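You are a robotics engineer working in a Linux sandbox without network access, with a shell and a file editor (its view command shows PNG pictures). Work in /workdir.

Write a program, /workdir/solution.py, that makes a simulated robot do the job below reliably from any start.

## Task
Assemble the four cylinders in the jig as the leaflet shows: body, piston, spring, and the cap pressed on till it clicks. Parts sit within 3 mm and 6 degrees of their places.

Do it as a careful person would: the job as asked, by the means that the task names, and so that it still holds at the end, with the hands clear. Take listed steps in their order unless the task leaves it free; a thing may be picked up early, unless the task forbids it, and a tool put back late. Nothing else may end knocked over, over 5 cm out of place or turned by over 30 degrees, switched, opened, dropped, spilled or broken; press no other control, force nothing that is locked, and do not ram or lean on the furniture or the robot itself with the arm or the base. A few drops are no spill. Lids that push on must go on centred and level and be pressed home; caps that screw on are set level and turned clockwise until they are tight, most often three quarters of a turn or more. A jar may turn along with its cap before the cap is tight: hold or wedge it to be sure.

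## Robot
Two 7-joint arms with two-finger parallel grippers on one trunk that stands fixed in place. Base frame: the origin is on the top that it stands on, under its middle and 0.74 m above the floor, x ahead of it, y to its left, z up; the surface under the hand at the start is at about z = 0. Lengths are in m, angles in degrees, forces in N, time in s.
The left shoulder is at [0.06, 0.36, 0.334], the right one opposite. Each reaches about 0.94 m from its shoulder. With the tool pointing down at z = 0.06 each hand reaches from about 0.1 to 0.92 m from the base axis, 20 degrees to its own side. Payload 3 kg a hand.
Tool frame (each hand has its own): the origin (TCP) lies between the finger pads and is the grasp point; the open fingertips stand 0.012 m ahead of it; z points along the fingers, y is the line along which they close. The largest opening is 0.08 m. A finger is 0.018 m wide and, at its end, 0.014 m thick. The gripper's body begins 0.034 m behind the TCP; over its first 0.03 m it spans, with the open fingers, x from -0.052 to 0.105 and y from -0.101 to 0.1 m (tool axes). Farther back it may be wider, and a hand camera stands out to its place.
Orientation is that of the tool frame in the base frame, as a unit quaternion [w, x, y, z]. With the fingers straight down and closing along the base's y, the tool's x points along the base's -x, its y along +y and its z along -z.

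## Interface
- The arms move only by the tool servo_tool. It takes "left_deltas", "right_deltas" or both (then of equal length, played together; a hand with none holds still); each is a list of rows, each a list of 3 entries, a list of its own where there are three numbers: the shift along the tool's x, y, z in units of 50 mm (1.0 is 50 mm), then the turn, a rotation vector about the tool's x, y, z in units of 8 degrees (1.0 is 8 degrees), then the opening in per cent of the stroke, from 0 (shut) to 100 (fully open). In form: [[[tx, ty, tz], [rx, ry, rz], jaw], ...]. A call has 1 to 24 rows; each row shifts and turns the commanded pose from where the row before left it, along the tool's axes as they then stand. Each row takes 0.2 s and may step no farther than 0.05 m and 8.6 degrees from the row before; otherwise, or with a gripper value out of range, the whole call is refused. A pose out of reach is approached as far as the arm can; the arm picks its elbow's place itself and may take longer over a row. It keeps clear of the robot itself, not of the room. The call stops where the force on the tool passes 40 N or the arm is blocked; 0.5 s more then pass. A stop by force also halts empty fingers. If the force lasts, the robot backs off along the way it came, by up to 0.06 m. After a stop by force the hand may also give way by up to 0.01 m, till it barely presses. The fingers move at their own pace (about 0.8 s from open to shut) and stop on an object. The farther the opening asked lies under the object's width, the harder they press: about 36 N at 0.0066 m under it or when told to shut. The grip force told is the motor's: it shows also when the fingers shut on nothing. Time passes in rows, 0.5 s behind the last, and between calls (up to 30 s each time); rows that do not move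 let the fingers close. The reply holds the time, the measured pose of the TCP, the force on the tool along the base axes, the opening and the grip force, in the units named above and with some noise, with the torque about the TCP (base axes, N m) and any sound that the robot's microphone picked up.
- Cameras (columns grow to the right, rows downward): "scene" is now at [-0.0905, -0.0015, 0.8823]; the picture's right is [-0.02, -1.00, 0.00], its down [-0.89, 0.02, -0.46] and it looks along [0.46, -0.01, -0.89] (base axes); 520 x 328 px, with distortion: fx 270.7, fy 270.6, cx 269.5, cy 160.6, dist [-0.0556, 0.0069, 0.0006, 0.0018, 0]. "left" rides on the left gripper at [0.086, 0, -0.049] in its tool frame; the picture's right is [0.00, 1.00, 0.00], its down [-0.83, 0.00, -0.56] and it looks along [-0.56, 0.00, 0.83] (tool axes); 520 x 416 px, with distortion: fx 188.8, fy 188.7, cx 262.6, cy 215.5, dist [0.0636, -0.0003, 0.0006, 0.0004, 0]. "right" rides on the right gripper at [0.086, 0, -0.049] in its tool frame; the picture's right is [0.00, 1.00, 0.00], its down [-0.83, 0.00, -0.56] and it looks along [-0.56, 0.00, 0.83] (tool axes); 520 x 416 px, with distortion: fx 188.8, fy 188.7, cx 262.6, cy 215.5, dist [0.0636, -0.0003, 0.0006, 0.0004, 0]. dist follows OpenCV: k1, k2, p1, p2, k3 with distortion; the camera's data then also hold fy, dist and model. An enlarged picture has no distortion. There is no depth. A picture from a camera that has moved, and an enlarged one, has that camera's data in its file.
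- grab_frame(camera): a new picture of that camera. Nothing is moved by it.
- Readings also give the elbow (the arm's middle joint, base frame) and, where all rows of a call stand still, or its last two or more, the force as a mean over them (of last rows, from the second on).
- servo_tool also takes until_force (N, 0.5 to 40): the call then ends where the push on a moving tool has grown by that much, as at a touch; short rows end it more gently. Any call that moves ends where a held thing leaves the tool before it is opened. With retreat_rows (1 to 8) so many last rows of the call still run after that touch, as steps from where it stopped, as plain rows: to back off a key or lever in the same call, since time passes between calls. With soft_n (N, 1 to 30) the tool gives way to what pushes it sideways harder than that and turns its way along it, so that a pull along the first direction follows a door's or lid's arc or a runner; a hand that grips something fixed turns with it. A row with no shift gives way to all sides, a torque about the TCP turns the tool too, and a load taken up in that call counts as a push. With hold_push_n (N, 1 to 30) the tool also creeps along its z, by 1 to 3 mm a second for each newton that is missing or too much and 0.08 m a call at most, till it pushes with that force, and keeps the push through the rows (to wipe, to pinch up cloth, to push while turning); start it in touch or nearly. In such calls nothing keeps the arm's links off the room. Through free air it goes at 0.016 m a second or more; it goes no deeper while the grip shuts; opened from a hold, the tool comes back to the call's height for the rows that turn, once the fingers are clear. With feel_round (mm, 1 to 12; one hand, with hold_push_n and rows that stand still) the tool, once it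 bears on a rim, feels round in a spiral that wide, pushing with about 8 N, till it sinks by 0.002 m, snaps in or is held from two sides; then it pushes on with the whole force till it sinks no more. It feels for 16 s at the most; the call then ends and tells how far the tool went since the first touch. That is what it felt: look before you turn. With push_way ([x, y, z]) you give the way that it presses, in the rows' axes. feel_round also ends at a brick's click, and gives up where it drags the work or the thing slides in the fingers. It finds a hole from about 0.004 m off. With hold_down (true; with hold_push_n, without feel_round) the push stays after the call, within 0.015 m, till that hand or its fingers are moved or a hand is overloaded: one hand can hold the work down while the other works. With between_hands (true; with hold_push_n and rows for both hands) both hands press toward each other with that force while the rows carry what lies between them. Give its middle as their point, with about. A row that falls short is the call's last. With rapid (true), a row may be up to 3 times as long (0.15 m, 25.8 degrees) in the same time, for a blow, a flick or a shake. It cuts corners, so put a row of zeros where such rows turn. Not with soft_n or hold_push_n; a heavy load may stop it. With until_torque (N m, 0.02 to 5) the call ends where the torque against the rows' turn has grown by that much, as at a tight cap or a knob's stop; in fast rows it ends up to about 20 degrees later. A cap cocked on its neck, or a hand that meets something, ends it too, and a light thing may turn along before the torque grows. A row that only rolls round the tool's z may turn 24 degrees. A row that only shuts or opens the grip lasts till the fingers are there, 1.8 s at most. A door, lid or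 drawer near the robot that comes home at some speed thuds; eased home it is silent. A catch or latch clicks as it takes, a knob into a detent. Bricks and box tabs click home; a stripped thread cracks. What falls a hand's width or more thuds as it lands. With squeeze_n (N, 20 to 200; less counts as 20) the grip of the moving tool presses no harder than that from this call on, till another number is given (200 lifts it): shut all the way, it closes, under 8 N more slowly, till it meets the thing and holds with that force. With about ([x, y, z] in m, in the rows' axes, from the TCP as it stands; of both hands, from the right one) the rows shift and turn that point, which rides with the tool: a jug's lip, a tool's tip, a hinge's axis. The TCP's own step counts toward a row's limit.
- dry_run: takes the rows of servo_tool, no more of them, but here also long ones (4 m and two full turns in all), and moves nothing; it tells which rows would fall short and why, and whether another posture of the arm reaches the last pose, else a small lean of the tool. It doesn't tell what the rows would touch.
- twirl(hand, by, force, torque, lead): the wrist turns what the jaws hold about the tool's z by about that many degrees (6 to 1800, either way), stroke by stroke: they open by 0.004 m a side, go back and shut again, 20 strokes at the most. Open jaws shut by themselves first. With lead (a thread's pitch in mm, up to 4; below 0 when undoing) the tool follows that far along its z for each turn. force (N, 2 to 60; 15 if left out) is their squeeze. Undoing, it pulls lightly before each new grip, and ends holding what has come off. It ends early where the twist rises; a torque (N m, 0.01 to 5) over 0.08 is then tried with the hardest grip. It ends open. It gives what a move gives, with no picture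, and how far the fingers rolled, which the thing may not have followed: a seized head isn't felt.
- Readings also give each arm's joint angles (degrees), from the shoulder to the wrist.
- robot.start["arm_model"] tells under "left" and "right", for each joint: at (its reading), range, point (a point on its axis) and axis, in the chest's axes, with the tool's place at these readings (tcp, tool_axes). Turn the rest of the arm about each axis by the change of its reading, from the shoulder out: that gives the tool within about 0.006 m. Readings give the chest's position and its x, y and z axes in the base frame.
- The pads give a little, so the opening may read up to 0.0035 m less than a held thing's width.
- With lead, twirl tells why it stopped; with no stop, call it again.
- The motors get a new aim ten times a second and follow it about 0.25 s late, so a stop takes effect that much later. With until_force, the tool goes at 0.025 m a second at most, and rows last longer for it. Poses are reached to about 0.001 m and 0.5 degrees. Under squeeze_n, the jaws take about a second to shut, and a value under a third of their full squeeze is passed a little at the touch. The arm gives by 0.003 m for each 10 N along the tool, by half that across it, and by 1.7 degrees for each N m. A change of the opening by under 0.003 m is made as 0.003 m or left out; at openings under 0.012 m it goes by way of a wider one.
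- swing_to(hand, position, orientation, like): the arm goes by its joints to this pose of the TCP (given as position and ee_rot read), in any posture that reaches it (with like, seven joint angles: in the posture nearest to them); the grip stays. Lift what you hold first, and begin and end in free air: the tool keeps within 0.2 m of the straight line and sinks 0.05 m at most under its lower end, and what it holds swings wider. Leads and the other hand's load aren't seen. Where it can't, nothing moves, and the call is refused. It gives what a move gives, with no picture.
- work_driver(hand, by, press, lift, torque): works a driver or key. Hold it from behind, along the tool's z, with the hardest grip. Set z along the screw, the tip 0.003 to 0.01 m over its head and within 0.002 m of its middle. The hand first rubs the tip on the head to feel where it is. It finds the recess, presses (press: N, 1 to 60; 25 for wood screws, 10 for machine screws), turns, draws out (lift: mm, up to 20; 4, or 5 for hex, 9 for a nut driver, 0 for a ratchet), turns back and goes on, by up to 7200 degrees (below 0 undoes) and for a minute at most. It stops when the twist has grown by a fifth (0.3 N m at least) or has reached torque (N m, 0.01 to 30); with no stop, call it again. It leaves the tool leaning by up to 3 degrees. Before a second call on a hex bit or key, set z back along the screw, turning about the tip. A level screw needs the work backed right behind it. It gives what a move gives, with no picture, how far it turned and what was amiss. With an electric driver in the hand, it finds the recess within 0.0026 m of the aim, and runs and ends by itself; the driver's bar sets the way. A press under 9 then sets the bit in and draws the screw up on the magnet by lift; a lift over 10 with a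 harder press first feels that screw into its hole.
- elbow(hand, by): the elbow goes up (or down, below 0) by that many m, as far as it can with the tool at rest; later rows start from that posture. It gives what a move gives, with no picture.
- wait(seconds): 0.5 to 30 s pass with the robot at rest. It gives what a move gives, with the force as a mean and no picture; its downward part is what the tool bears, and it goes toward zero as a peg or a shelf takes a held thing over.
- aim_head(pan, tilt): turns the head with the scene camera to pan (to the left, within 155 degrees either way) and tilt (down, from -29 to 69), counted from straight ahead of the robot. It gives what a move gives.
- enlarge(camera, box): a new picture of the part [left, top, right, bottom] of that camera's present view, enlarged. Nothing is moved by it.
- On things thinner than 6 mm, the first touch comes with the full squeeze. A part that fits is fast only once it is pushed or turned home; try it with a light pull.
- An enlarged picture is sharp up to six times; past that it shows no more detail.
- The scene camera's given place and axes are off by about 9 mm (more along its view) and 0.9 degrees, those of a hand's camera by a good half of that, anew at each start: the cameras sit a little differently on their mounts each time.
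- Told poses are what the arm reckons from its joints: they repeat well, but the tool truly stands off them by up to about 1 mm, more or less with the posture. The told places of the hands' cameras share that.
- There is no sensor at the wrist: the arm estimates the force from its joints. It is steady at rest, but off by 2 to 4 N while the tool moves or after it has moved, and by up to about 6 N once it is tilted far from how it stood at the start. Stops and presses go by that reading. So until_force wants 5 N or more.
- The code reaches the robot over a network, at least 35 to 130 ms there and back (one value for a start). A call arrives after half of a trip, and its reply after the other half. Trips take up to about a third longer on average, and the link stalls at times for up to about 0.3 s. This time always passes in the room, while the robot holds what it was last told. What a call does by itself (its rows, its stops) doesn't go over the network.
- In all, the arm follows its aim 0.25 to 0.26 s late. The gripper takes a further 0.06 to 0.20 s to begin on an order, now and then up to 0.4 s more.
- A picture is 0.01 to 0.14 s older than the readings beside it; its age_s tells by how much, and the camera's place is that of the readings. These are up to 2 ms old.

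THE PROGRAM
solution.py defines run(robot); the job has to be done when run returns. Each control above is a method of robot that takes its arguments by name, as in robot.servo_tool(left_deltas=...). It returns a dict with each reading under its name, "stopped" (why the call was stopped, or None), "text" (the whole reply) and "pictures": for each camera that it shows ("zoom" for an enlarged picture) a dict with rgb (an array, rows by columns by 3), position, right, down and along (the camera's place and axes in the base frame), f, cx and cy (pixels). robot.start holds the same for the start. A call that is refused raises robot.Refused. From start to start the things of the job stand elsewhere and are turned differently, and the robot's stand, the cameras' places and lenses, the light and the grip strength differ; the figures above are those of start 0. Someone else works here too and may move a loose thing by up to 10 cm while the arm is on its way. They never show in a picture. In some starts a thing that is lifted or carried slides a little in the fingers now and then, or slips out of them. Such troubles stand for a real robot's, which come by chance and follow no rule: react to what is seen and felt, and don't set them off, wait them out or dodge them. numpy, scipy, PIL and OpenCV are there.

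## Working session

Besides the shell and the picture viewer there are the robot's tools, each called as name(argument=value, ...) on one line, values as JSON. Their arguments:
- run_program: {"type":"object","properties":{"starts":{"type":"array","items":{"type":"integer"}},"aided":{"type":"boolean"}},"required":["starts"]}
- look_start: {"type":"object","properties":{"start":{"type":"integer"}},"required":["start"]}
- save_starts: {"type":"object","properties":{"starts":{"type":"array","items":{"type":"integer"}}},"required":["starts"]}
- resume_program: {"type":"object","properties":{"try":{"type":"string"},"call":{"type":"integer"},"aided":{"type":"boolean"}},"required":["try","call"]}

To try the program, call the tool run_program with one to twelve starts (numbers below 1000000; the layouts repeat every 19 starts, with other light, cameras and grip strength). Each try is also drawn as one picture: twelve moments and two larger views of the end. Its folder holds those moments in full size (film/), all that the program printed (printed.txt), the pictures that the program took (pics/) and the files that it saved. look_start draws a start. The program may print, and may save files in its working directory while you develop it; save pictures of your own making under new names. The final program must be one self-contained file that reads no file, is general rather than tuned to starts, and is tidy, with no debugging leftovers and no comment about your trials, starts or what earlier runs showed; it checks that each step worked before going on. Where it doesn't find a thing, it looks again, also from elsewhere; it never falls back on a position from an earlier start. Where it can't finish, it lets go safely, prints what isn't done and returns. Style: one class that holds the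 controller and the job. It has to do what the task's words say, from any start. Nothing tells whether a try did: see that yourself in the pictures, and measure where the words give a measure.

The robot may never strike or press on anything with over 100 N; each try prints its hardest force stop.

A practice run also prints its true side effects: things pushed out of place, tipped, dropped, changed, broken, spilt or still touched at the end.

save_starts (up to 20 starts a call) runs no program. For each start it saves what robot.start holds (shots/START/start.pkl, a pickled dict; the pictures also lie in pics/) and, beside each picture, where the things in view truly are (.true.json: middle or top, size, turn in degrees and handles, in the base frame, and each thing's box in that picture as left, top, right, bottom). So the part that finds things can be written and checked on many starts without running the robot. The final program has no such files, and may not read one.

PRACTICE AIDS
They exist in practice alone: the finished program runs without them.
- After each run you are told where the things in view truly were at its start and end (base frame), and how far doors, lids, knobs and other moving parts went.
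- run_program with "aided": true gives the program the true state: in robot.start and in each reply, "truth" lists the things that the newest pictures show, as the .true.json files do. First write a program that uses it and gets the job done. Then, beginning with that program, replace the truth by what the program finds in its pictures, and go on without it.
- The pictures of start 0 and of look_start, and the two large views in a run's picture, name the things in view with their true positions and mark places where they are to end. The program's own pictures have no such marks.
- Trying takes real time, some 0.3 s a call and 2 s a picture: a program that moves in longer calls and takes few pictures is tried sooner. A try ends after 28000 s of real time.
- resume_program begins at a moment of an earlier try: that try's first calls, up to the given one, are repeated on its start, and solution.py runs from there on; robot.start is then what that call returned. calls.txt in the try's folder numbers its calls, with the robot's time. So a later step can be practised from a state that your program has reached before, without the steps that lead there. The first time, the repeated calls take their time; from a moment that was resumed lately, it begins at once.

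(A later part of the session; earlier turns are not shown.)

```bash
cd /workdir && cat src/00_head.py src/10_geom.py src/12_map.py
```

```text
"""Assembles four pneumatic cylinders in their jig: bodies, pistons, springs, caps."""
import functools
import heapq
import itertools
import re
from types import SimpleNamespace

import cv2
import numpy as np
from scipy import ndimage
from scipy.optimize import least_squares, minimize
from scipy.spatial.transform import Rotation

HANDS = ("left", "right")
UP = np.array([0.0, 0.0, 1.0])
CUBE = np.array(list(itertools.product((-1.0, 1.0), repeat=3)))
STROKE = 0.08
CAMERA_ON_TOOL = np.array([0.086, 0.0, -0.049])
CAMERA_AXES = Rotation.from_euler("YZ", [-34.21, 90], degrees=True).as_matrix()

# Directions in colour space; the cameras draw brightness more sharply than hue.
YELLOW = np.array([0.0, 1.0, -1.0])
GREY = np.array([0.3, 0.59, 0.11], np.float32)
EDGE_COLOURS = np.array([GREY, [0.15, -0.15, 0], [-0.075, -0.075, 0.15]]).T

# The jig, in the frame of its label strip: x toward the seats, y along their row.
STRIP_HEIGHT = 0.014
SEAT_PITCH = 0.068
SEAT_BEHIND_STRIP = 0.0365
STRIP_SIZE = (0.016, 0.250)
LABEL_SIZE = (0.011, 0.032)
PLATE_MIDDLE, PLATE_SIZE, PLATE_HEIGHT = (0.032, 0, 0), (0.083, 0.281), 0.019

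# Sections of the round things as (radius, height) in mm, counterclockwise.
BODY_OUTSIDE = [(0, 0), (20, 0.3), (20, 24.4), (19.4, 25), (15.7, 25), (14.85, 24.2)]
ROD = [(4, 4.6), (4, 36), (2.75, 39), (0, 39)]
SECTIONS = {
    "narrow body": BODY_OUTSIDE + [(14.85, 22), (12.7, 22), (11.85, 20.5), (11.85, 3), (0, 3)],
    "wide body": BODY_OUTSIDE + [(14.85, 3), (0, 3)],
    "small piston": [(0, 0), (11.5, 0.3), (11.5, 4.6)] + ROD,
    "large piston": [(0, 0), (14.5, 0.3), (14.5, 4.6)] + ROD,
    "spring": [(5.5, 0), (7, 0), (7, 14), (5.5, 14)],
    "coil": [(5.4, 0), (7, 0)],
    "cap": [(4.5, 0), (14.6, 0), (14.6, 3.1), (19.3, 3.1), (19.9, 3.7), (19.9, 11.3), (19.3, 12), (4.5, 12)],
    "seat": [(25.5, 0), (25.5, 5), (22.8, 5), (20.7, 3), (20.7, 0)]}

# The parts: section, colour, a spot on the face that shows it (radius, height), and the grip's height and width.
PARTS = {
    "black body": ("narrow body", "black", (0.0175, 0.025), 0.022, 0.040),
    "red body": ("wide body", "red", (0.0175, 0.025), 0.022, 0.040),
    "silver body": ("wide body", "silver", (0.0175, 0.025), 0.022, 0.040),
    "cap": ("cap", "blue", (0.012, 0.012), 0.0105, 0.040),
    "silver piston": ("small piston", "silver", (0.008, 0.0046), 0.032, 0.008),
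    "black piston": ("large piston", "black", (0.010, 0.0046), 0.032, 0.008),
    "spring": ("spring", "silver", (0.0062, 0.0135), 0.007, 0.014)}
COIL_PITCH, COIL_SLANT = 0.00235, 4

# The score from which on a sighting counts: in a search, at a close look, and for a spring that turns up anew.
SEARCH_SCORE, CLOSE_SCORE, STRAY_SCORE = 0.45, 0.32, 0.5

# The area of new edges (square mm) from which on a spot is worth a close look.
FRESH_AREA = 80

# Body, piston, spring and cap: the height of the part's foot where it can first touch and where it is let go,
# and the score from which on it counts as seen in its place.
STEPS = [(0.019, 0.014, 0.45), (0.039, 0.017, 0.45), (0.056, 0.040, 0.55), (0.056, 0.037, 0.45)]
SPRING_AT_REST = 0.0216

# The tilts at which the hand can work just over the bench.
TILT_RANGE = (-22, 46)

# Room (degrees) that each joint should keep from the ends of its range.
JOINT_ROOM = np.radians([20, 15, 20, 20, 18, 15, 25])
JOINT_LEAST_ROOM = np.radians([8, 8, 8, 3, 6, 6, 8])
EASY_REACH = 0.68
PARKED = np.radians([0, -32, 0, 95, 0, 117, 0])

# The strain of a posture up to which a part is fitted, and what it counts to set a part down for a new grasp instead.
MOST_STRAIN, REGRASP_COST = 3.0, 6.0

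# The fingers' opening beyond a part's width, their opening for pressing a cap, and the most lean for going in.
JAW_ROOM, PRESS_OPENING, MOST_LEAN = 0.013, 0.014, 10

# The last stretch of the way to a grasp, which runs along the fingers, and how far their tips stay over the floor.
APPROACH, TIP_ROOM = 0.018, 0.0023

# Where one hand may pass a part to the other, and from how far off the other closes in.
PASSING_SPOTS, PASSING_ROOM = np.array([(0.45, 0, 0.22), (0.45, 0, 0.3), (0.4, 0, 0.4)]), 0.1

# Tries for each step, and the shift (ahead, aside) and height of the stands for each new search of the whole station.
TRIES_PER_STEP = 12
SEARCH_STANDS = [((0.04, 0.04), 0.3), ((0.15, 0.0), 0.33), ((-0.04, -0.04), 0.27), ((0.12, 0.1), 0.33)]

# Views of the label strip for calibrating a hand camera: roll, tilt, distance and shift of the aim.
CALIBRATION_STANDS = [(0, 30, 0.2, (0, -0.08)), (0, 20, 0.17, (0, 0.09)), (-60, 0, 0.14, (0.04, 0.05)),
                      (0, -10, 0.11, (0.04, 0)), (60, 0, 0.14, (0.02, -0.04)), (120, 0, 0.14, (0, 0.04))]

# The map of heights: its corner, its cells' size and number.
MAP_CORNER, MAP_CELL, MAP_SHAPE = np.array([-0.4, -1.1]), 0.0025, (600, 880)
FOOT_RADIUS = 0.113
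STATION_HALF_WIDTH, NEAREST_WALL, WALL_BEHIND_STRIP = 0.6, 0.525, 0.485
TRAY_FLOOR, TRAY_RIM, CHUTE_FLOOR = 0.004, 0.011, 0.028
HOLDER_HEIGHT, STOCK_HEIGHT, TALLEST = 0.018, 0.056, 0.27

# The hand as boxes (low and high corner) in the tool frame: body, side block, camera, wrist.
HAND_BOXES = [((-0.022, -0.102, -0.12), (0.022, 0.102, -0.034)), ((-0.053, -0.016, -0.085), (-0.02, 0.016, -0.043)),
              ((0.07, -0.013, -0.082), (0.106, 0.013, -0.047)), ((-0.045, -0.045, -0.22), (0.045, 0.045, -0.105))]


def unit(vector):
    return vector / np.maximum(np.linalg.norm(vector, axis=-1, keepdims=True), 1e-12)


def turned(rotvec):
    return cv2.Rodrigues(np.asarray(rotvec, float))[0]


def turn_between(first, second):
    """The rotation vector, in the first's axes, that leads to the second orientation."""
    return Rotation.from_matrix(first.T @ second).as_rotvec()


def wrapped(angle):
    return (angle + np.pi) % (2 * np.pi) - np.pi


def heading(degrees):
    return np.array([np.cos(np.radians(degrees)), np.sin(np.radians(degrees)), 0.0])


def azimuth(vector):
    return np.degrees(np.arctan2(vector[1], vector[0]))


def tool_axes(yaw, tilt=0.0):
    """Fingers down with the camera looking toward yaw; a tilt above 0 raises the camera's side."""
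    return turned(UP * np.radians(yaw)) @ np.diag([-1.0, 1.0, -1.0]) @ turned([0, np.radians(tilt), 0])


def axes_from(z, y):
    """Axes with this z, and with their y as near to the given one as can be."""
    x = unit(np.cross(y, z))
    return np.c_[x, np.cross(z, x), z]


def other_hand(hand):
    return HANDS[1 - HANDS.index(hand)]


def make_view(picture, mount=np.zeros(6)):
    """A picture with its camera model; mount is the camera's true place in its told frame."""
    u, _, vt = np.linalg.svd(np.array([picture["right"], picture["down"], picture["along"]], float).T)
    view = SimpleNamespace(
        rgb=np.asarray(picture["rgb"], np.uint8), told_axes=u @ vt,
        told_place=np.array(picture["position"], float),
        focal=np.array([picture["f"], picture.get("fy", picture["f"])], float),
        centre=np.array([picture["cx"], picture["cy"]], float),
        dist=np.array(picture.get("dist", np.zeros(5)), float), fields={}, screens=[])
    return remount(view, mount)


def smoothed(view, blur=0.7):
    return cv2.GaussianBlur(np.float32(view.rgb), (0, 0), blur)


def remount(view, mount):
    view.axes = view.told_axes @ turned(mount[3:])
    view.place = view.told_place + view.told_axes @ mount[:3]
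    return view


def project(view, points):
    local = (np.asarray(points) - view.place) @ view.axes
    depth = np.maximum(local[..., 2], 1e-4)
    x, y = np.clip(local[..., 0] / depth, -2.2, 2.2), np.clip(local[..., 1] / depth, -2.2, 2.2)
    k1, k2, p1, p2, k3 = view.dist
    r2 = x * x + y * y
    gain = 1 + r2 * (k1 + r2 * (k2 + r2 * k3))
    lens = [x * gain + 2 * p1 * x * y + p2 * (r2 + 2 * x * x), y * gain + p1 * (r2 + 2 * y * y) + 2 * p2 * x * y]
    return np.stack(lens, -1) * view.focal + view.centre


def in_picture(view, pixels, border=2):
    height, width = view.rgb.shape[:2]
    return np.all((pixels >= border) & (pixels <= np.array([width, height]) - 1 - border), -1)


def sample(image, pixels):
    image, pixels = np.asarray(image, np.float32), np.asarray(pixels, np.float32)
    return cv2.remap(image, pixels[..., 0], pixels[..., 1], cv2.INTER_LINEAR, borderMode=cv2.BORDER_REPLICATE)


def level_grid(low, high, z, step):
    x, y = np.meshgrid(np.arange(low[0], high[0], step), np.arange(low[1], high[1], step), indexing="ij")
    return np.stack([x, y, np.full_like(x, z)], -1)


def seek_edges(view, points, tangents, reach, colour=None):
    """The strongest step across each model edge, in any colour or toward the given one: pixel, normal, strength."""
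    pixels = project(view, points)
    along = unit(project(view, points + 1e-4 * tangents) - pixels)
    normals = np.stack([-along[:, 1], along[:, 0]], 1)
    offsets = np.arange(-reach - 1.5, reach + 1.6, 0.5)
    profile = sample(smoothed(view), pixels[:, None] + offsets[None, :, None] * normals[:, None])
    step = profile[:, 2:] - profile[:, :-2]
    step = np.linalg.norm(step @ EDGE_COLOURS, axis=2) if colour is None else np.maximum(step @ colour, 0)
    before, here, after, offsets = step[:, :-2], step[:, 1:-1], step[:, 2:], offsets[2:-2]
    peaks = np.where((here >= before) & (here > after), here, 0)
    best = np.argmax(peaks * np.exp(-0.5 * (offsets / reach) ** 2), 1)
    a, b, c, strength = (values[np.arange(len(points)), best] for values in (before, here, after, peaks))
    shift = offsets[best] + 0.25 * np.clip((a - c) / np.minimum(a - 2 * b + c, -1e-6), -1, 1)
    return pixels + shift[:, None] * normals, normals, strength * in_picture(view, pixels, 4)


def edge_misses(view, points, found):
    pixels, normals, strength = found
    return np.sum((project(view, points) - pixels) * normals, 1)[strength > 0]


def label_middles():
    return np.array([[0.0, (1.5 - k) * SEAT_PITCH, 0.0] for k in range(4)])


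def strip_edges():
    """Points and tangents along the outlines of the strip and its labels, with yellow on the same side of all."""
    points, tangents = [], []
    patches = [(np.zeros(3), STRIP_SIZE, 30, -1)] + [(middle, LABEL_SIZE, 10, 1) for middle in label_middles()]
    for middle, size, count, way in patches:
        for side in (-1, 1):
            points += [middle + [side * size[0] / 2, t * size[1], 0] for t in np.linspace(-0.4, 0.4, count)]
            points += [middle + [t * size[0], side * size[1] / 2, 0] for t in np.linspace(-0.3, 0.3, 8)]
            tangents += [[0.0, side * way, 0.0]] * count + [[-side * way, 0.0, 0.0]] * 8
    return np.array(points), np.array(tangents)


def on_jig(jig, points):
    """Jig-frame points in the base frame; jig is the strip's x, y, z and turn."""
    return np.asarray(points) @ turned(UP * jig[3]).T + jig[:3]


def match_strip(view, low, high, turns, step):
    """The best pose of the yellow strip between two corners of the bench, and its score."""
    grid = level_grid(np.array(low) - 0.14, np.array(high) + 0.14, STRIP_HEIGHT, step)
    pixels = project(view, grid)
    red, green, blue = np.moveaxis(sample(smoothed(view), pixels) + 8, -1, 0)
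    yellow = (np.clip((np.minimum(red, 1.3 * green) - blue) / red, 0, 1) * in_picture(view, pixels)).astype(np.float32)
    half = int(0.14 / step)
    around = np.stack(np.meshgrid(*[np.arange(-half, half + 1) * step] * 2, indexing="ij"), -1)
    best = (-1.0, None)
    for turn in turns:
        across, along = np.moveaxis(around @ turned(UP * turn)[:2, :2], -1, 0)
        strip = (abs(across) < STRIP_SIZE[0] / 2) & (abs(along) < STRIP_SIZE[1] / 2)
        labels = (abs(across) < LABEL_SIZE[0] / 2) & (abs(along % SEAT_PITCH - SEAT_PITCH / 2) < LABEL_SIZE[1] / 2)
        plain = strip & ~labels
        rest = (abs(across) < STRIP_SIZE[0]) & (abs(along) < STRIP_SIZE[1] / 2 + 0.008) & ~plain
        scores = cv2.matchTemplate(yellow, np.float32(plain / plain.sum() - rest / rest.sum()), cv2.TM_CCORR)
        row, column = np.unravel_index(np.argmax(scores), scores.shape)
        if scores[row, column] > best[0]:
            best = (scores[row, column], np.append(grid[row + half, column + half], turn))
    return best


def between(start, end, step, turn_step):
    """Evenly spaced poses after start, up to end, at most step (m) and turn_step (degrees) apart."""
    shift, turn = end[0] - start[0], turn_between(start[1], end[1])
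    count = int(np.ceil(max(np.linalg.norm(shift) / step, np.degrees(np.linalg.norm(turn)) / turn_step, 1)))
    return [(start[0] + shift * k / count, start[1] @ turned(turn * k / count)) for k in range(1, count + 1)]


def box_skin(low, high, step):
    """Points on the faces of a box."""
    counts = np.ceil((np.array(high) - low) / step).astype(int) + 1
    cells = np.indices(counts).reshape(3, -1).T
    cells = cells[((cells == 0) | (cells == counts - 1)).any(1)]
    return low + cells / (counts - 1) * (np.array(high) - low)


@functools.lru_cache(32)
def finger_skin(opening, widest=0.0):
    """Points on both fingers in the tool frame, or on the room that they take on their way in from a wider opening."""
    inner, outer = opening / 2, max(opening, widest) / 2
    finger = np.vstack([box_skin((-0.009, inner, -0.008), (0.009, outer + 0.014, 0.012), 0.004),
                        box_skin((-0.011, inner + 0.006, -0.034), (0.011, outer + 0.024, -0.016), 0.006)])
    return np.vstack([finger, finger * [1, -1, 1]])


def map_cells(points):
    cells = np.clip(np.rint((points[..., :2] - MAP_CORNER) / MAP_CELL).astype(int), 0, np.array(MAP_SHAPE) - 1)
    return cells[..., 0], cells[..., 1]


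def map_places():
    return np.dstack([MAP_CORNER + np.moveaxis(np.indices(MAP_SHAPE), 0, -1) * MAP_CELL, np.zeros(MAP_SHAPE)])


def with_slopes(heights):
    """Heights with a steep skirt around them, so that room beside a thing counts as room above it."""
    rings = heights.astype(np.float32)
    sloped = rings.copy()
    for k in range(1, 7):
        shape = cv2.MORPH_CROSS if k % 2 else cv2.MORPH_RECT
        rings = cv2.dilate(rings, cv2.getStructuringElement(shape, (3, 3)))
        sloped = np.maximum(sloped, np.minimum(rings - 2 * k * MAP_CELL, rings * (1 - (k / 7) ** 2)))
    return sloped


def box_around(view, points):
    """The part of a picture that shows these points, no smaller than is sharp when enlarged."""
    size = np.array(view.rgb.shape[1::-1])
    pixels = project(view, points).reshape(-1, 2)
    low, high = np.clip(pixels.min(0), 0, size), np.clip(pixels.max(0), 0, size)
    span = np.maximum(high - low, 0.6 * (high - low).max())
    span = np.minimum(np.maximum(span, size / 6), size)
    low = np.clip((low + high - span) / 2, 0, size - span)
    return np.r_[low, low + span]


def disc_of(size):
    return cv2.getStructuringElement(cv2.MORPH_ELLIPSE, (size, size))


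def hue(rgb):
    red, green, blue = np.moveaxis(np.log(rgb + 6), -1, 0)
    return np.stack([blue - red, green - (red + blue) / 2], -1)


def beside_hand(view, pixels):
    """Which pixels of a hand camera's whole picture the open hand leaves free."""
    column, row = np.moveaxis((pixels - view.centre) / view.focal, -1, 0)
    return in_picture(view, pixels) & ((row < 0.25) | ((abs(column) < 0.33) & (row < 0.84)))


def bench_hue(views, jig):
    """The hue of the bare bench, taken in front of the jig."""
    grid = on_jig(jig, level_grid((-0.1, -0.12), (-0.03, 0.12), -jig[2], 0.01))
    hues = [sample(hue(smoothed(view)), project(view, grid))[beside_hand(view, project(view, grid))] for view in views]
    return np.median(np.vstack(hues), 0)


def bare_cells(view, usual):
    """The map's cells that a view shows as bare bench, and those that it covers at all."""
    rgb, hues = smoothed(view), hue(smoothed(view, 1.0))
    for _ in range(3):
        alike = hues[np.linalg.norm(hues - usual, axis=2) < 0.07]
        usual = alike.mean(0) if len(alike) else usual
    bare = np.linalg.norm((hues - usual) / [0.1, 0.06], axis=2) < 1
    bare &= (rgb.max(2) < 250) & (rgb.min(2) > 25)
    bare = cv2.morphologyEx(np.float32(bare), cv2.MORPH_OPEN, np.ones((3, 3)))
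    pixels = np.vstack([project(view, band) for band in np.array_split(map_places(), 12)])
    return (sample(bare, pixels) > 0.5) & in_picture(view, pixels), beside_hand(view, pixels)


def edge_heights(views, cells, covered, edge, outward):
    """How high things stand along their outlines, by how much of the bench they hide from each view."""
    steps = np.arange(1, 80) * MAP_CELL
    heights = np.zeros((len(views), len(edge)))
    for height, view, (bare, shown) in zip(heights, views, cells):
        away = (edge - view.place) * [1, 1, 0]
        distance = np.linalg.norm(away, axis=1)
        line = map_cells(edge[:, None] + unit(away)[:, None] * steps[:, None])
        first = np.argmax(bare[line], 1)
        hidden = np.arange(len(steps)) <= first[:, None]
        telling = (abs(distance / view.place[2] - 1) < 0.6) & (np.sum(unit(away)[:, :2] * outward, 1) > 0.5)
        telling &= (shown[line] | ~hidden).all(1) & ((covered[line] & hidden).sum(1) < 3)
        height[:] = telling * view.place[2] * first * MAP_CELL / (distance + steps[first])
    return np.sort(heights, 0)[-2]


def survey_heights(views, hues):
    """The heights of what is on the bench: flat things as trays, tall ones roofed by a plane, wide ones as boards."""
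    cells = [bare_cells(view, usual) for view, usual in zip(views, hues)]
    patches = ndimage.label(np.sum([bare for bare, _ in cells], 0) >= 3)[0]
    covered = (patches == 0) | (np.bincount(patches.ravel())[patches] < 400)
    covered = cv2.morphologyEx(np.uint8(covered), cv2.MORPH_OPEN, disc_of(11)) > 0
    depth = ndimage.distance_transform_edt(covered) * MAP_CELL
    heights = np.where(depth > 0.0075, TRAY_FLOOR, TRAY_RIM) * covered
    outline = covered & (depth < 1.5 * MAP_CELL)
    outward = -unit(np.stack(np.gradient(ndimage.gaussian_filter(covered * 1.0, 3)), -1)[outline])
    places, rims = map_places() + UP, np.zeros(MAP_SHAPE)
    rims[outline] = edge_heights(views, cells, covered, map_places()[outline], outward)
    cores, count = ndimage.label(depth > 0.027)
    distance, nearest = ndimage.distance_transform_edt(cores == 0, return_indices=True)
    things = cores[tuple(nearest)] * (covered & (distance * MAP_CELL < 0.04))
    ahead = places[..., 0] - np.maximum.accumulate(np.where(covered, -1, places[..., 0]))
    for thing in (things == k for k in range(1, count + 1)):
        tall = thing & (rims > 0.045)
        if depth[thing].max() > 0.11:
            heights[thing] = np.minimum(0.01 + 2.7 * ahead[thing], TALLEST)
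        elif tall.sum() >= 20:
            roof = least_squares(lambda plane: places[tall] @ plane - rims[tall], np.zeros(3),
                                 loss="cauchy", f_scale=0.005).x
            heights[thing] = np.clip(1.12 * places[thing] @ roof, 0.04, TALLEST)
    return heights


def with_stock(heights, things):
    """Heights in which a tray with none of these things counts as a holder, and a wide one as full of other stock."""
    patches = ndimage.label(heights > 0)[0]
    used = patches[map_cells(np.array([middle_of(thing) for thing in things]))]
    others = np.float32(~np.isin(patches, [0, *used]))
    wide = cv2.dilate(cv2.erode(others, np.ones((25, 25))), np.ones((15, 15)))
    return np.max([heights, others * HOLDER_HEIGHT, wide * STOCK_HEIGHT], 0)


def guessed_heights(jig):
    """Heights to keep over before the bench has been surveyed: low things, and taller ones toward the back."""
    behind = map_places()[..., 0] - jig[0] - 0.14
    return np.clip(0.065 + 0.55 * behind, 0.065, TALLEST - 0.01)


def over_plate(jig, points, margin=0.0):
    local = (points - jig[:3]) @ turned(UP * jig[3]) - PLATE_MIDDLE
    return np.all(abs(local[..., :2]) < np.array(PLATE_SIZE) / 2 + margin, -1)


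def fenced(heights, jig):
    """Heights with the jig in them and with the station's sides, its back and the head's post as walls."""
    x, y, _ = np.moveaxis(map_places(), -1, 0)
    heights = np.where((x < 0.05) | (np.hypot(x - 0.06, abs(y) - 0.36) < FOOT_RADIUS + 0.01), 0, heights)
    heights = np.maximum(heights, over_plate(jig, map_places()) * PLATE_HEIGHT)
    sides = (abs(y - jig[1]) > STATION_HALF_WIDTH) & (abs(y) > NEAREST_WALL)
    walls = sides | (x > jig[0] + WALL_BEHIND_STRIP) | (np.hypot(x + 0.04, y) < 0.07)
    return np.float32(np.where(walls, 2.0, heights))
```

```bash
cd /workdir && cat src/14_shapes.py src/15_fit.py src/16_find.py
```

```text
@functools.cache
def shape_of(section):
    """A round thing's corners in m, and a raster (0.1 mm) of its inside by radius and height."""
    corners = np.array(SECTIONS[section], float)
    inside = cv2.fillPoly(np.zeros((600, 300), np.uint8), [np.int32(np.rint(corners * 10) + [0, 10])], 1)
    return corners / 1000, cv2.erode(inside, np.ones((5, 5))) > 0


def is_inside(thing, points):
    height = (points - thing.place) @ thing.axis
    radius = np.linalg.norm(points - thing.place - height[..., None] * thing.axis, axis=-1)
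    rows, columns = np.clip(height * 1e4 + 10, 0, 599).astype(int), np.clip(radius * 1e4, 0, 299).astype(int)
    return shape_of(thing.section)[1][rows, columns]


def is_hidden(things, points, eye):
    rays = points[:, None] + unit(eye - points)[:, None] * np.geomspace(0.0005, 0.06, 48)[:, None]
    return np.any([np.zeros(len(points), bool)] + [is_inside(thing, rays).any(1) for thing in things], 0)


def make_thing(name, place, axis=UP):
    """A part, or a seat, by the middle of its foot and its axis."""
    section, colour, face, grip, width = PARTS.get(name, (name,) + (None,) * 4)
    height = round(shape_of(section)[0][:, 1].max(), 3)
    return SimpleNamespace(name=name, section=section, colour=colour, face=face, grip=grip, width=width,
                           height=height, place=np.array(place, float), axis=unit(axis))


def altered(thing, **changes):
    return SimpleNamespace(**vars(thing) | changes)


def middle_of(thing):
    return thing.place + thing.axis * thing.height / 2


def stands(thing):
    return thing.axis[2] > 0.7


def lowest(thing):
    radius, height = shape_of(thing.section)[0].T
    return thing.place[2] + np.min(height * thing.axis[2] - radius * np.hypot(*thing.axis[:2]))


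def resting(name, spot, tilt=0, yaw=0):
    """A part that stands or lies with its middle over a spot."""
    thing = make_thing(name, np.zeros(3), UP * np.cos(np.radians(tilt)) + heading(yaw) * np.sin(np.radians(tilt)))
    thing.place = spot - middle_of(thing) * [1, 1, 0] - UP * lowest(thing)
    return thing


def spokes(axis, toward, count):
    """Evenly spread directions across an axis, the first as near to the given one as can be."""
    first = unit(np.cross(np.cross(axis, toward + [1e-5, 2e-5, 0]), axis))
    angles = np.arange(count)[:, None] * 2 * np.pi / count
    return np.cos(angles) * first + np.sin(angles) * np.cross(axis, first)


def skin_of(thing):
    """Points all over a thing."""
    corners, around = shape_of(thing.section)[0], spokes(thing.axis, UP, 72)
    section = np.vstack([np.linspace(start, end, 2 + int(np.linalg.norm(end - start) / 0.002))
                         for start, end in zip(corners, np.roll(corners, -1, 0))])
    return np.vstack([thing.place + height * thing.axis + radius * around for radius, height in section])


def outline(things, eye, step=0.002):
    """Points and tangents on the edges and sides of things, as far as they can be seen from the eye."""
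    points, tangents = [], []
    for thing in things:
        corners, toward = shape_of(thing.section)[0], eye - middle_of(thing)
        for (radius, height), (next_radius, next_height) in zip(corners, np.roll(corners, -1, 0)):
            ring = spokes(thing.axis, toward, 4 * int(np.ceil(1.5 * radius / step)))
            points.append(thing.place + height * thing.axis + radius * ring)
            tangents.append(np.cross(thing.axis, ring))
            front, side = spokes(thing.axis, toward, 4)[:2]
            if radius == next_radius and next_height > height + 0.003 and toward @ front > radius:
                heights = np.arange(height + step / 2, next_height, step / 2)[:, None]
                cosine = radius / (toward @ front)
                for sine in np.sqrt(1 - cosine ** 2) * np.array([-1, 1]):
                    points.append(thing.place + heights * thing.axis + radius * (cosine * front + sine * side))
                    tangents.append(np.tile(thing.axis, (len(heights), 1)))
    points, tangents = np.vstack(points), np.vstack(tangents)
    seen = ~is_hidden(things, points, eye)
    return points[seen], tangents[seen]


def slopes(image, blur):
    down, right = np.gradient(cv2.GaussianBlur(image, (0, 0), blur), axis=(0, 1))
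    return down, right


def edge_field(rgb, blur):
    """A picture's sharp steps: the doubled angle of their normal, as a vector that nears length 1 with contrast."""
    levels = np.log(rgb + 15) @ EDGE_COLOURS.astype(np.float32)
    down, right = slopes(levels, blur)
    steep, broad = (np.sqrt(np.sum(np.square(pair), (0, 3))) for pair in ((down, right), slopes(levels, 3 * blur + 1)))
    contrast = np.maximum(steep - broad, 0)[..., None] * (3.5 * blur + 1)
    doubled = np.stack([np.sum(right ** 2 - down ** 2, 2), np.sum(2 * right * down, 2)], -1)
    return unit(doubled) * contrast / (contrast + 0.08)


def field_of(view, thing, spread):
    """A view's edges, widened by so many m at a thing's distance."""
    scale = view.focal[0] / max((middle_of(thing) - view.place) @ view.axes[:, 2], 0.03)
    blur, spread = round(max(0.0001 * scale, 0.6), 1), round(max(spread * scale, 0.3), 1)
    if blur not in view.fields:
        view.fields[blur] = np.float16(edge_field(np.float32(view.rgb), blur))
    gain = float(np.hypot(1, spread / np.hypot(blur, 0.5)))
    field = cv2.GaussianBlur(np.float32(view.fields[blur]), (0, 0), spread) * gain
    return field / np.maximum(np.sqrt(field[..., :1] ** 2 + field[..., 1:] ** 2), 1)


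def pattern_of(view, things):
    """The points of things' outline that a view shows, and weights that rate a field there from 0 to 1."""
    points, tangents = outline(things, view.place)
    pixels = project(view, points)
    used = in_picture(view, pixels) & ~is_hidden(view.screens, points, view.place)
    along, across = unit(project(view, points + 1e-4 * tangents) - pixels)[used].T
    doubled = np.stack([across ** 2 - along ** 2, -2 * along * across], -1)
    return points[used], doubled / max(used.sum(), len(used) / 2, 1)


def match_map(view, things, reach, step):
    """How well each thing fits a view when shifted over a level square: the shifts, and a map of scores for each."""
    first = things[0]
    middle = first.place + first.axis * first.face[1] if first.face and stands(first) else middle_of(first)
    half, count = int(0.045 / step), int(reach / step)
    offsets = np.arange(-count - half, count + half + 1) * step
    shifts = np.stack(np.broadcast_arrays(offsets[None, :], offsets[:, None], 0), -1)
    pixels = project(view, middle + shifts)
    field = sample(field_of(view, first, 0.6 * step), pixels) * in_picture(view, pixels)[..., None]
    maps = []
    for thing in things:
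        points, weights = pattern_of(view, [thing])
        rays = points - view.place
        on_level = view.place + rays * (middle[2] - view.place[2]) / np.minimum(rays[:, 2:], -1e-3)
        cells = np.clip(np.rint((on_level - middle)[:, :2] / step).astype(int) + half, 0, 2 * half)
        pattern = np.zeros((2 * half + 1, 2 * half + 1, 2), np.float32)
        np.add.at(pattern, (cells[:, 1], cells[:, 0]), weights)
        maps.append(cv2.matchTemplate(field, pattern, cv2.TM_CCORR))
    return shifts[half:-half, half:-half], np.array(maps)


def scorer(views, things, spread):
    """A function of a shift and a turn of things that tells how well their outline then fits each view."""
    pivot = middle_of(things[0])
    patterns = [(view, field_of(view, things[0], spread), *pattern_of(view, things)) for view in views]

    def score(view, field, points, weights):
        return np.sum(sample(field, project(view, points)[None]) * weights) if len(points) else 0.0

    def scores(shift=np.zeros(3), turn=np.zeros(3)):
        rotation = turned(turn).T
        return np.array([score(view, field, (points - pivot) @ rotation + pivot + shift, weights)
                         for view, field, points, weights in patterns])
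    return scores


def carried(thing, place, axes):
    """A thing known in the tool's frame, with the tool at this pose."""
    return altered(thing, place=place + axes @ thing.place, axis=axes @ thing.axis)


def in_tool(thing, place, axes):
    return altered(thing, place=(thing.place - place) @ axes, axis=thing.axis @ axes)


def moved(things, shift, turn=np.zeros(3)):
    pivot, rotation = middle_of(things[0]), turned(turn)
    return [carried(thing, pivot + shift - rotation @ pivot, rotation) for thing in things]


def refine(views, things, ways, blurs=(0.001, 0.0004, 0.00015)):
    """Things moved as one to where they fit the views best, along ways that are a shift and a turn (six numbers)."""
    for blur in blurs:
        scores = scorer(views, things, blur)
        start = np.vstack([np.zeros(len(ways)), np.eye(len(ways))]) * blur
        best = minimize(lambda x: -scores(*np.split(x @ ways, 2)).sum(), start[0], method="Nelder-Mead",
                        options=dict(initial_simplex=start, xatol=blur / 10, fatol=1.0, maxfev=60 * len(ways))).x
        things = moved(things, *np.split(best @ ways, 2))
    return things


def strip_seen(views, rough):
    """The views that show the label strip, each with the edges of the labels found in it.

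    A strip that is partly out of a picture can be taken for one a seat farther on, so the views vote first.
    """
    points, tangents = strip_edges()
    on_label = (abs(points[:, 0]) < 0.007) & (abs(points[:, 1]) < 0.12)

    def match(view, around, reach):
        turns = around[3] + np.radians(np.arange(-6, 7, 2))
        return match_strip(view, around[:2] - reach, around[:2] + reach, turns, 0.0015)

    def seek(view, jig, reach, colour, used):
        along = tangents @ turned(UP * jig[3]).T
        pixels, normals, strength = seek_edges(view, on_jig(jig, points), along, reach, colour)
        return pixels, normals, strength * used * (strength > 0.25 * np.percentile(strength, 80))

    usual, seen = np.median([match(remount(view, np.zeros(6)), rough, 0.05)[1] for view in views] + [rough], 0), []
    for view in views:
        score, jig = match(view, usual, 0.025)
        if score > 0.1:
            for reach in (10, 5, 2):
                found = seek(view, jig, reach, YELLOW, True)
                jig = least_squares(lambda pose: edge_misses(view, on_jig(pose, points), found), jig,
                                    loss="soft_l1", x_scale=0.001).x
            seen.append((view, seek(view, jig, 1.5, None, on_label)))
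    return [(view, found) for view, found in seen if np.count_nonzero(found[2]) > 30]


def fit_mount(views, rough):
    """A camera's true mount and the jig's pose on which at least four views of the label strip agree, or None."""
    points, seen = strip_edges()[0], strip_seen(views, rough)

    def misses(values):
        edges = on_jig(np.insert(values[6:], 2, STRIP_HEIGHT), points)
        return [edge_misses(remount(view, values[:6]), edges, found) for view, found in seen]

    while len(seen) >= 4:
        values = least_squares(lambda values: np.concatenate(misses(values)), np.r_[np.zeros(6), rough[[0, 1, 3]]],
                               loss="soft_l1", f_scale=0.5, x_scale=0.001).x
        spreads = [np.percentile(abs(miss), 80) for miss in misses(values)]
        if max(spreads) < 2:
            return values[:6], np.insert(values[6:], 2, STRIP_HEIGHT)
        del seen[np.argmax(spreads)]
    return None


def colour_at(views, points, things=()):
    """The name of the colour that the views show at these points."""
    colours = [np.zeros((1, 3))]
    for view in views:
        pixels = project(view, points)
        shown = in_picture(view, pixels) & ~is_hidden(things, points, view.place)
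        colours.append(sample(smoothed(view), pixels[None])[0][shown] / np.median(view.rgb @ GREY))
    red, green, blue = colour = np.median(np.vstack(colours), 0)
    if red > 1.5 * max(green, blue):
        return "red"
    if blue > 1.45 * red:
        return "blue"
    return "black" if colour @ GREY < 0.78 else "silver"


def colour_of(views, thing):
    """The colour of a part's face, or of all of it if it is toppled."""
    face = thing.place + thing.face[1] * thing.axis + thing.face[0] * spokes(thing.axis, UP, 48)
    return colour_at(views, face if stands(thing) else skin_of(thing)[::3], [thing])


def ring_map(grey, step):
    """How much each cell is the middle of a bright, glittering ring of wire: a standing spring from above.

    On a bright floor the glitter alone has to tell, which it does only in a fine raster.
    """
    def blurred(image, by):
        return cv2.GaussianBlur(image, (0, 0), by / step)

    glitter = np.log(blurred(abs(blurred(grey, 0.00025) - blurred(grey, 0.0007)), 0.0004) + 0.01) / 2
    cues, scores = blurred(np.dstack([grey, glitter]), 0.0005), 0
    for way in spokes(UP, heading(0), 16)[:, :2]:
        inside, wire, outside = (np.roll(cues, np.rint(way * radius / step).astype(int), (0, 1))
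                                 for radius in (0.0032, 0.0062, 0.0092))
        scores = scores + np.tanh(np.maximum(np.minimum(wire - inside, 2 * (wire - outside)) / 0.3, -0.3))
    return np.maximum(scores.mean(2) / 16, (scores[..., 1] / 16 - 0.25) * (step < 0.0004))


def coil_map(grey, step, axis):
    """How much each cell is the middle of a short run of coils: a spring that lies along this axis."""
    grey = grey - cv2.GaussianBlur(grey, (0, 0), 0.00125 / step)
    phase = np.tensordot(axis[:2], np.indices(grey.shape), 1) * step * 2 * np.pi / COIL_PITCH
    wave = np.hypot(*(cv2.GaussianBlur(np.float32(grey * part), (0, 0), 0.0015 / step)
                      for part in (np.cos(phase), np.sin(phase))))
    wave /= wave + 0.02
    around = level_grid((-0.016, -0.016), (0.016 + step / 2,) * 2, 0, step)
    along, across = abs(around @ axis), abs(around @ np.cross(UP, axis))
    inside = np.uint8((along < 0.0045) & (across < 0.003))
    beside = np.float32((along < 0.005) & (abs(across - 0.013) < 0.002))
    return cv2.erode(wave, inside) - cv2.filter2D(wave, -1, beside / beside.sum())


def fit_coils(view, spring):
    """How evenly a lying spring is striped, and the spring turned square to its stripes."""
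    around = level_grid((-0.007,) * 2, (0.0071,) * 2, 0, 0.00025)
    grey = np.log(sample(view.rgb, project(view, middle_of(spring) + UP * 0.005 + around)).min(2) + 15)
    ripple, weights = grey - ndimage.gaussian_filter(grey, 5), np.maximum(1 - np.sum((around / 0.007) ** 2, 2) ** 2, 0)
    ways = spokes(UP, heading(0), 180)[:90]
    waves = abs(np.tensordot(weights * ripple, np.exp(2j * np.pi * around @ ways.T / COIL_PITCH), 2))
    evenness = waves.max() / np.sqrt(weights.sum() * np.sum(weights * ripple ** 2) / 2 + 1e-9)
    turn = azimuth(ways[np.argmax(waves)]) - COIL_SLANT - azimuth(spring.axis)
    return float(evenness), moved([spring], 0, UP * np.radians(turn))[0]


def spring_maps(view, springs, reach, step):
    """Like match_map, for springs, whose wire shows no clean outline."""
    shifts = level_grid((-reach - 0.016,) * 2, (reach + 0.016,) * 2, 0, step)
    pixels = project(view, middle_of(springs[0]) + UP * 0.0035 + shifts)
    grey = np.log(sample(view.rgb, pixels).min(2) + 15)
    maps = np.array([ring_map(grey, step) if stands(each) else coil_map(grey, step, each.axis) for each in springs])
    inner = slice(int(0.016 / step), -int(0.016 / step))
    return shifts[inner, inner], (maps * in_picture(view, pixels, 16))[:, inner, inner]


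def sightings(view, things, reach, step):
    """Where a view seems to show a part in one of these poses, shifted by up to reach: (score, part), best first."""
    is_spring = things[0].name == "spring"
    shifts, maps = spring_maps(view, things, reach, step / 2) if is_spring else match_map(view, things, reach, step)
    best, seen = maps.max(0), []
    for row, column in np.argwhere((best == ndimage.maximum_filter(best, 25 if is_spring else 15)) & (best > 0.3)):
        near = np.s_[max(row - 8, 0):row + 9, max(column - 8, 0):column + 9]
        weights = np.maximum(best[near] - 0.8 * best[row, column], 0)
        shift = np.tensordot(weights, shifts[near], 2) / weights.sum()
        score, thing = float(best[row, column]), moved([things[np.argmax(maps[:, row, column])]], shift)[0]
        if is_spring and not stands(thing):
            evenness, thing = fit_coils(view, thing)
            score = np.sqrt(score * evenness)
        seen.append((score, thing))
    return sorted(seen, key=lambda sighting: -sighting[0])


def poses_of(name, spot, tilt):
    """A part over a spot at one tilt, turned every way that looks different."""
    yaws = range(0, 180 if name == "spring" else 360, 15) if tilt % 180 else [0]
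    return [resting(name, spot, tilt, yaw) for yaw in yaws]


def free_ways(thing):
    """The shifts, and for a part that lies the turn, that are open to it."""
    return np.vstack([np.eye(6)[:3]] + [np.r_[0, 0, 0, UP / 0.02]] * int(abs(thing.axis[2]) < 0.7))


def gap(first, second):
    return np.linalg.norm((middle_of(first) - middle_of(second))[:2])


def with_things(heights, things):
    heights = heights.copy()
    for points in map(skin_of, things):
        np.maximum.at(heights, map_cells(points), points[:, 2])
    return with_slopes(heights)


def find_parts(tiles, name, tilt, is_open):
    """The parts of one kind, at one tilt, that overlapping views from above show: (score, part), best first."""
    floors = (0.003, CHUTE_FLOOR) if "body" in name else (0.003,)
    seen = [(score, thing, tile) for tile in tiles for floor in floors
            for score, thing in sightings(tile, poses_of(name, tile.spot + UP * floor, tilt), tile.reach, 0.001)
            if is_open(thing)]
    seen.sort(key=lambda sighting: -sighting[0])
    found = []
    for _ in range(35):
        if not seen:
            break
        score, thing, first = seen[0]
        seen = [other for other in seen if gap(other[1], thing) > 0.004]
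        if name != "spring":
            views = [tile for tile in tiles if in_picture(tile, project(tile, thing.place), 20)]
            views = sorted(views, key=lambda tile: np.linalg.norm(tile.place - thing.place))[:4] or [first]
            thing, = refine(views, [thing], free_ways(thing), (0.001, 0.0005))
            scores = np.sort(scorer(views, [thing], 0.0005)())[int(len(views) > 2):]
            score = scores.mean() * (colour_of(views, thing) == thing.colour)
        if score > SEARCH_SCORE and lowest(thing) > -0.004 and all(gap(thing, other) > 0.012 for _, other in found):
            found.append((score, thing))
            seen = [other for other in seen if gap(other[1], thing) > 0.012]
    return sorted(found, key=lambda sighting: -sighting[0])


def cover(view, things):
    """The pixels of a view that things take up, with a margin."""
    covered = np.zeros(view.rgb.shape[:2], np.uint8)
    for thing in things:
        cv2.fillConvexPoly(covered, cv2.convexHull(np.int32(project(view, skin_of(thing)))), 1)
    return cv2.dilate(covered, np.ones((11, 11)))


def fresh_spots(tile, earlier, name, known, stock):
    """Where a tile shows edges that an earlier one from its stand did not, the likeliest place for a part first.

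    Known things don't count; where the stock stood then, all edges do.
    """
    pixels = np.moveaxis(np.indices(tile.rgb.shape[:2])[::-1], 0, -1)
    rays = np.dstack([(pixels - tile.centre) / tile.focal, np.ones(pixels.shape[:2])]) @ tile.axes.T
    before = project(earlier, tile.place + rays * (0.015 - tile.place[2]) / rays[..., 2:])
    now, then = (np.linalg.norm(edge_field(np.float32(rgb), 1.0), axis=2)
                 for rgb in (tile.rgb, sample(earlier.rgb, before)))
    then = np.maximum(1.2 * cv2.dilate(then, np.ones((5, 5))) * (1 - cover(tile, stock)), cover(tile, known))
    fresh = cv2.blur(np.float32((now > then + 0.2) & in_picture(earlier, before)), (3, 3))
    spots = level_grid(tile.spot - tile.reach - 0.03, tile.spot + tile.reach + 0.03, 0.015, 0.002)
    fresh = sample(fresh, project(tile, spots)) * in_picture(tile, project(tile, spots))
    disc = disc_of(13 if name == "spring" else 29)
    area = cv2.GaussianBlur(cv2.filter2D(fresh, -1, 4.0 * disc, borderType=cv2.BORDER_CONSTANT), (0, 0), 2)
    peaks = (area == ndimage.maximum_filter(area, disc.shape)) & (area > FRESH_AREA)
    return spots[peaks][np.argsort(-area[peaks])]


def fit_fallen(views, name, point, floors):
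    """A part near a point, upright, cocked, on its side or upside down, as several views show it; or None."""
    def evidence(thing):
        return (scorer(views, [thing], 0.0004)() - 0.35) @ [len(pattern_of(view, [thing])[0]) for view in views]

    slants = [(0, 0), (180, 0), *itertools.product((22, 158), range(0, 360, 45))]
    slants += itertools.product([100 if "piston" in name else 90], range(0, 360, 15))
    guesses, chosen = [], []
    for floor in floors:
        things = [resting(name, np.append(point[:2], floor), *slant) for slant in slants]
        shifts, maps = zip(*(match_map(view, things, 0.022, 0.0015) for view in views))
        guesses += [(scores.max(), *moved([thing], shifts[0].reshape(-1, 3)[scores.argmax()]))
                    for thing, scores in zip(things, sum(maps))]
    for _, thing in sorted(guesses, key=lambda guess: -guess[0]):
        if len(chosen) < 7 and all(thing.axis @ other.axis < 0.85 or gap(thing, other) > 0.008 for other in chosen):
            chosen.append(thing)
    ways = [np.vstack([np.eye(6)[:3], spokes(thing.axis, UP, 4)[:2] @ np.eye(6)[3:] / 0.02]) for thing in chosen]
    best = max((refine(views, [thing], free, (0.001, 0.0004))[0] for thing, free in zip(chosen, ways)), key=evidence)
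    plain = np.sort(scorer(views, [best], 0.0004)())[int(len(views) > 2):].mean() > SEARCH_SCORE
    return best if plain and colour_of(views, best) == best.colour else None


def springs_seen(view, spring, reach):
    """The springs that a close view shows near this one, standing or lying: (score, spring), best first."""
    floor = np.append(middle_of(spring)[:2], lowest(spring))
    seen = [found for tilt in (0, 90) for found in sightings(view, poses_of("spring", floor, tilt), reach, 0.0005)]
    return sorted(seen, key=lambda sighting: -sighting[0])


def fit_rigid(view, things, reach):
    """Things that stand on each other where a close view shows them, or None."""
    first, turns = things[0], np.radians(np.arange(-30, 31, 6))
    guesses = [first] if stands(first) else [moved([first], 0, UP * turn)[0] for turn in turns]
    for _, seen in sightings(view, guesses, reach, 0.0005)[:1]:
        things = refine([view], [seen] + moved(things, seen.place - first.place)[1:], np.delete(free_ways(first), 2, 0))
        if scorer([view], things, 0.0004)()[0] > 0.4:
            return things
    return None


def fit_held(view, thing, tcp, across):
    """A held part where a view shows it, or None. It slides down easily; any other shift has to show plainly."""
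    def score(things):
        return scorer([view], things, 0.0004)()[0]

    ahead, pitch = np.cross(across, UP), across / 0.02
    ways = np.array([[*across, 0, 0, 0], [*UP, 0, 0, 0], [*ahead, 0, 0, 0],
                     [*np.cross(pitch, middle_of(thing) - tcp), *pitch]])
    if thing.name == "spring":
        best = refine([view], [thing], ways[:1])
    else:
        best = max((refine([view], moved([thing], -UP * slide), ways[:2]) for slide in (0, 0.003, 0.006)), key=score)
        free = max((refine([view], moved([thing], 0.004 * way), ways) for way in (0, -UP, ahead, -ahead)), key=score)
        best = free if score(free) > score(best) + 0.08 else best
    return best[0] if score(best) > 0.35 else None


def presence(view, thing, below):
    """How well a view shows a part where it belongs, in or on those below it; of a spring the top coil counts."""
    view.screens = below
    shown = make_thing("coil", thing.place + UP * 0.0133) if thing.name == "spring" else thing
    shown, = refine([view], [shown], np.eye(6)[:2], (0.001, 0.0004))
    return scorer([view], [shown], 0.0004)()[0] * (thing.name != "cap" or colour_of([view], shown) == thing.colour)
```

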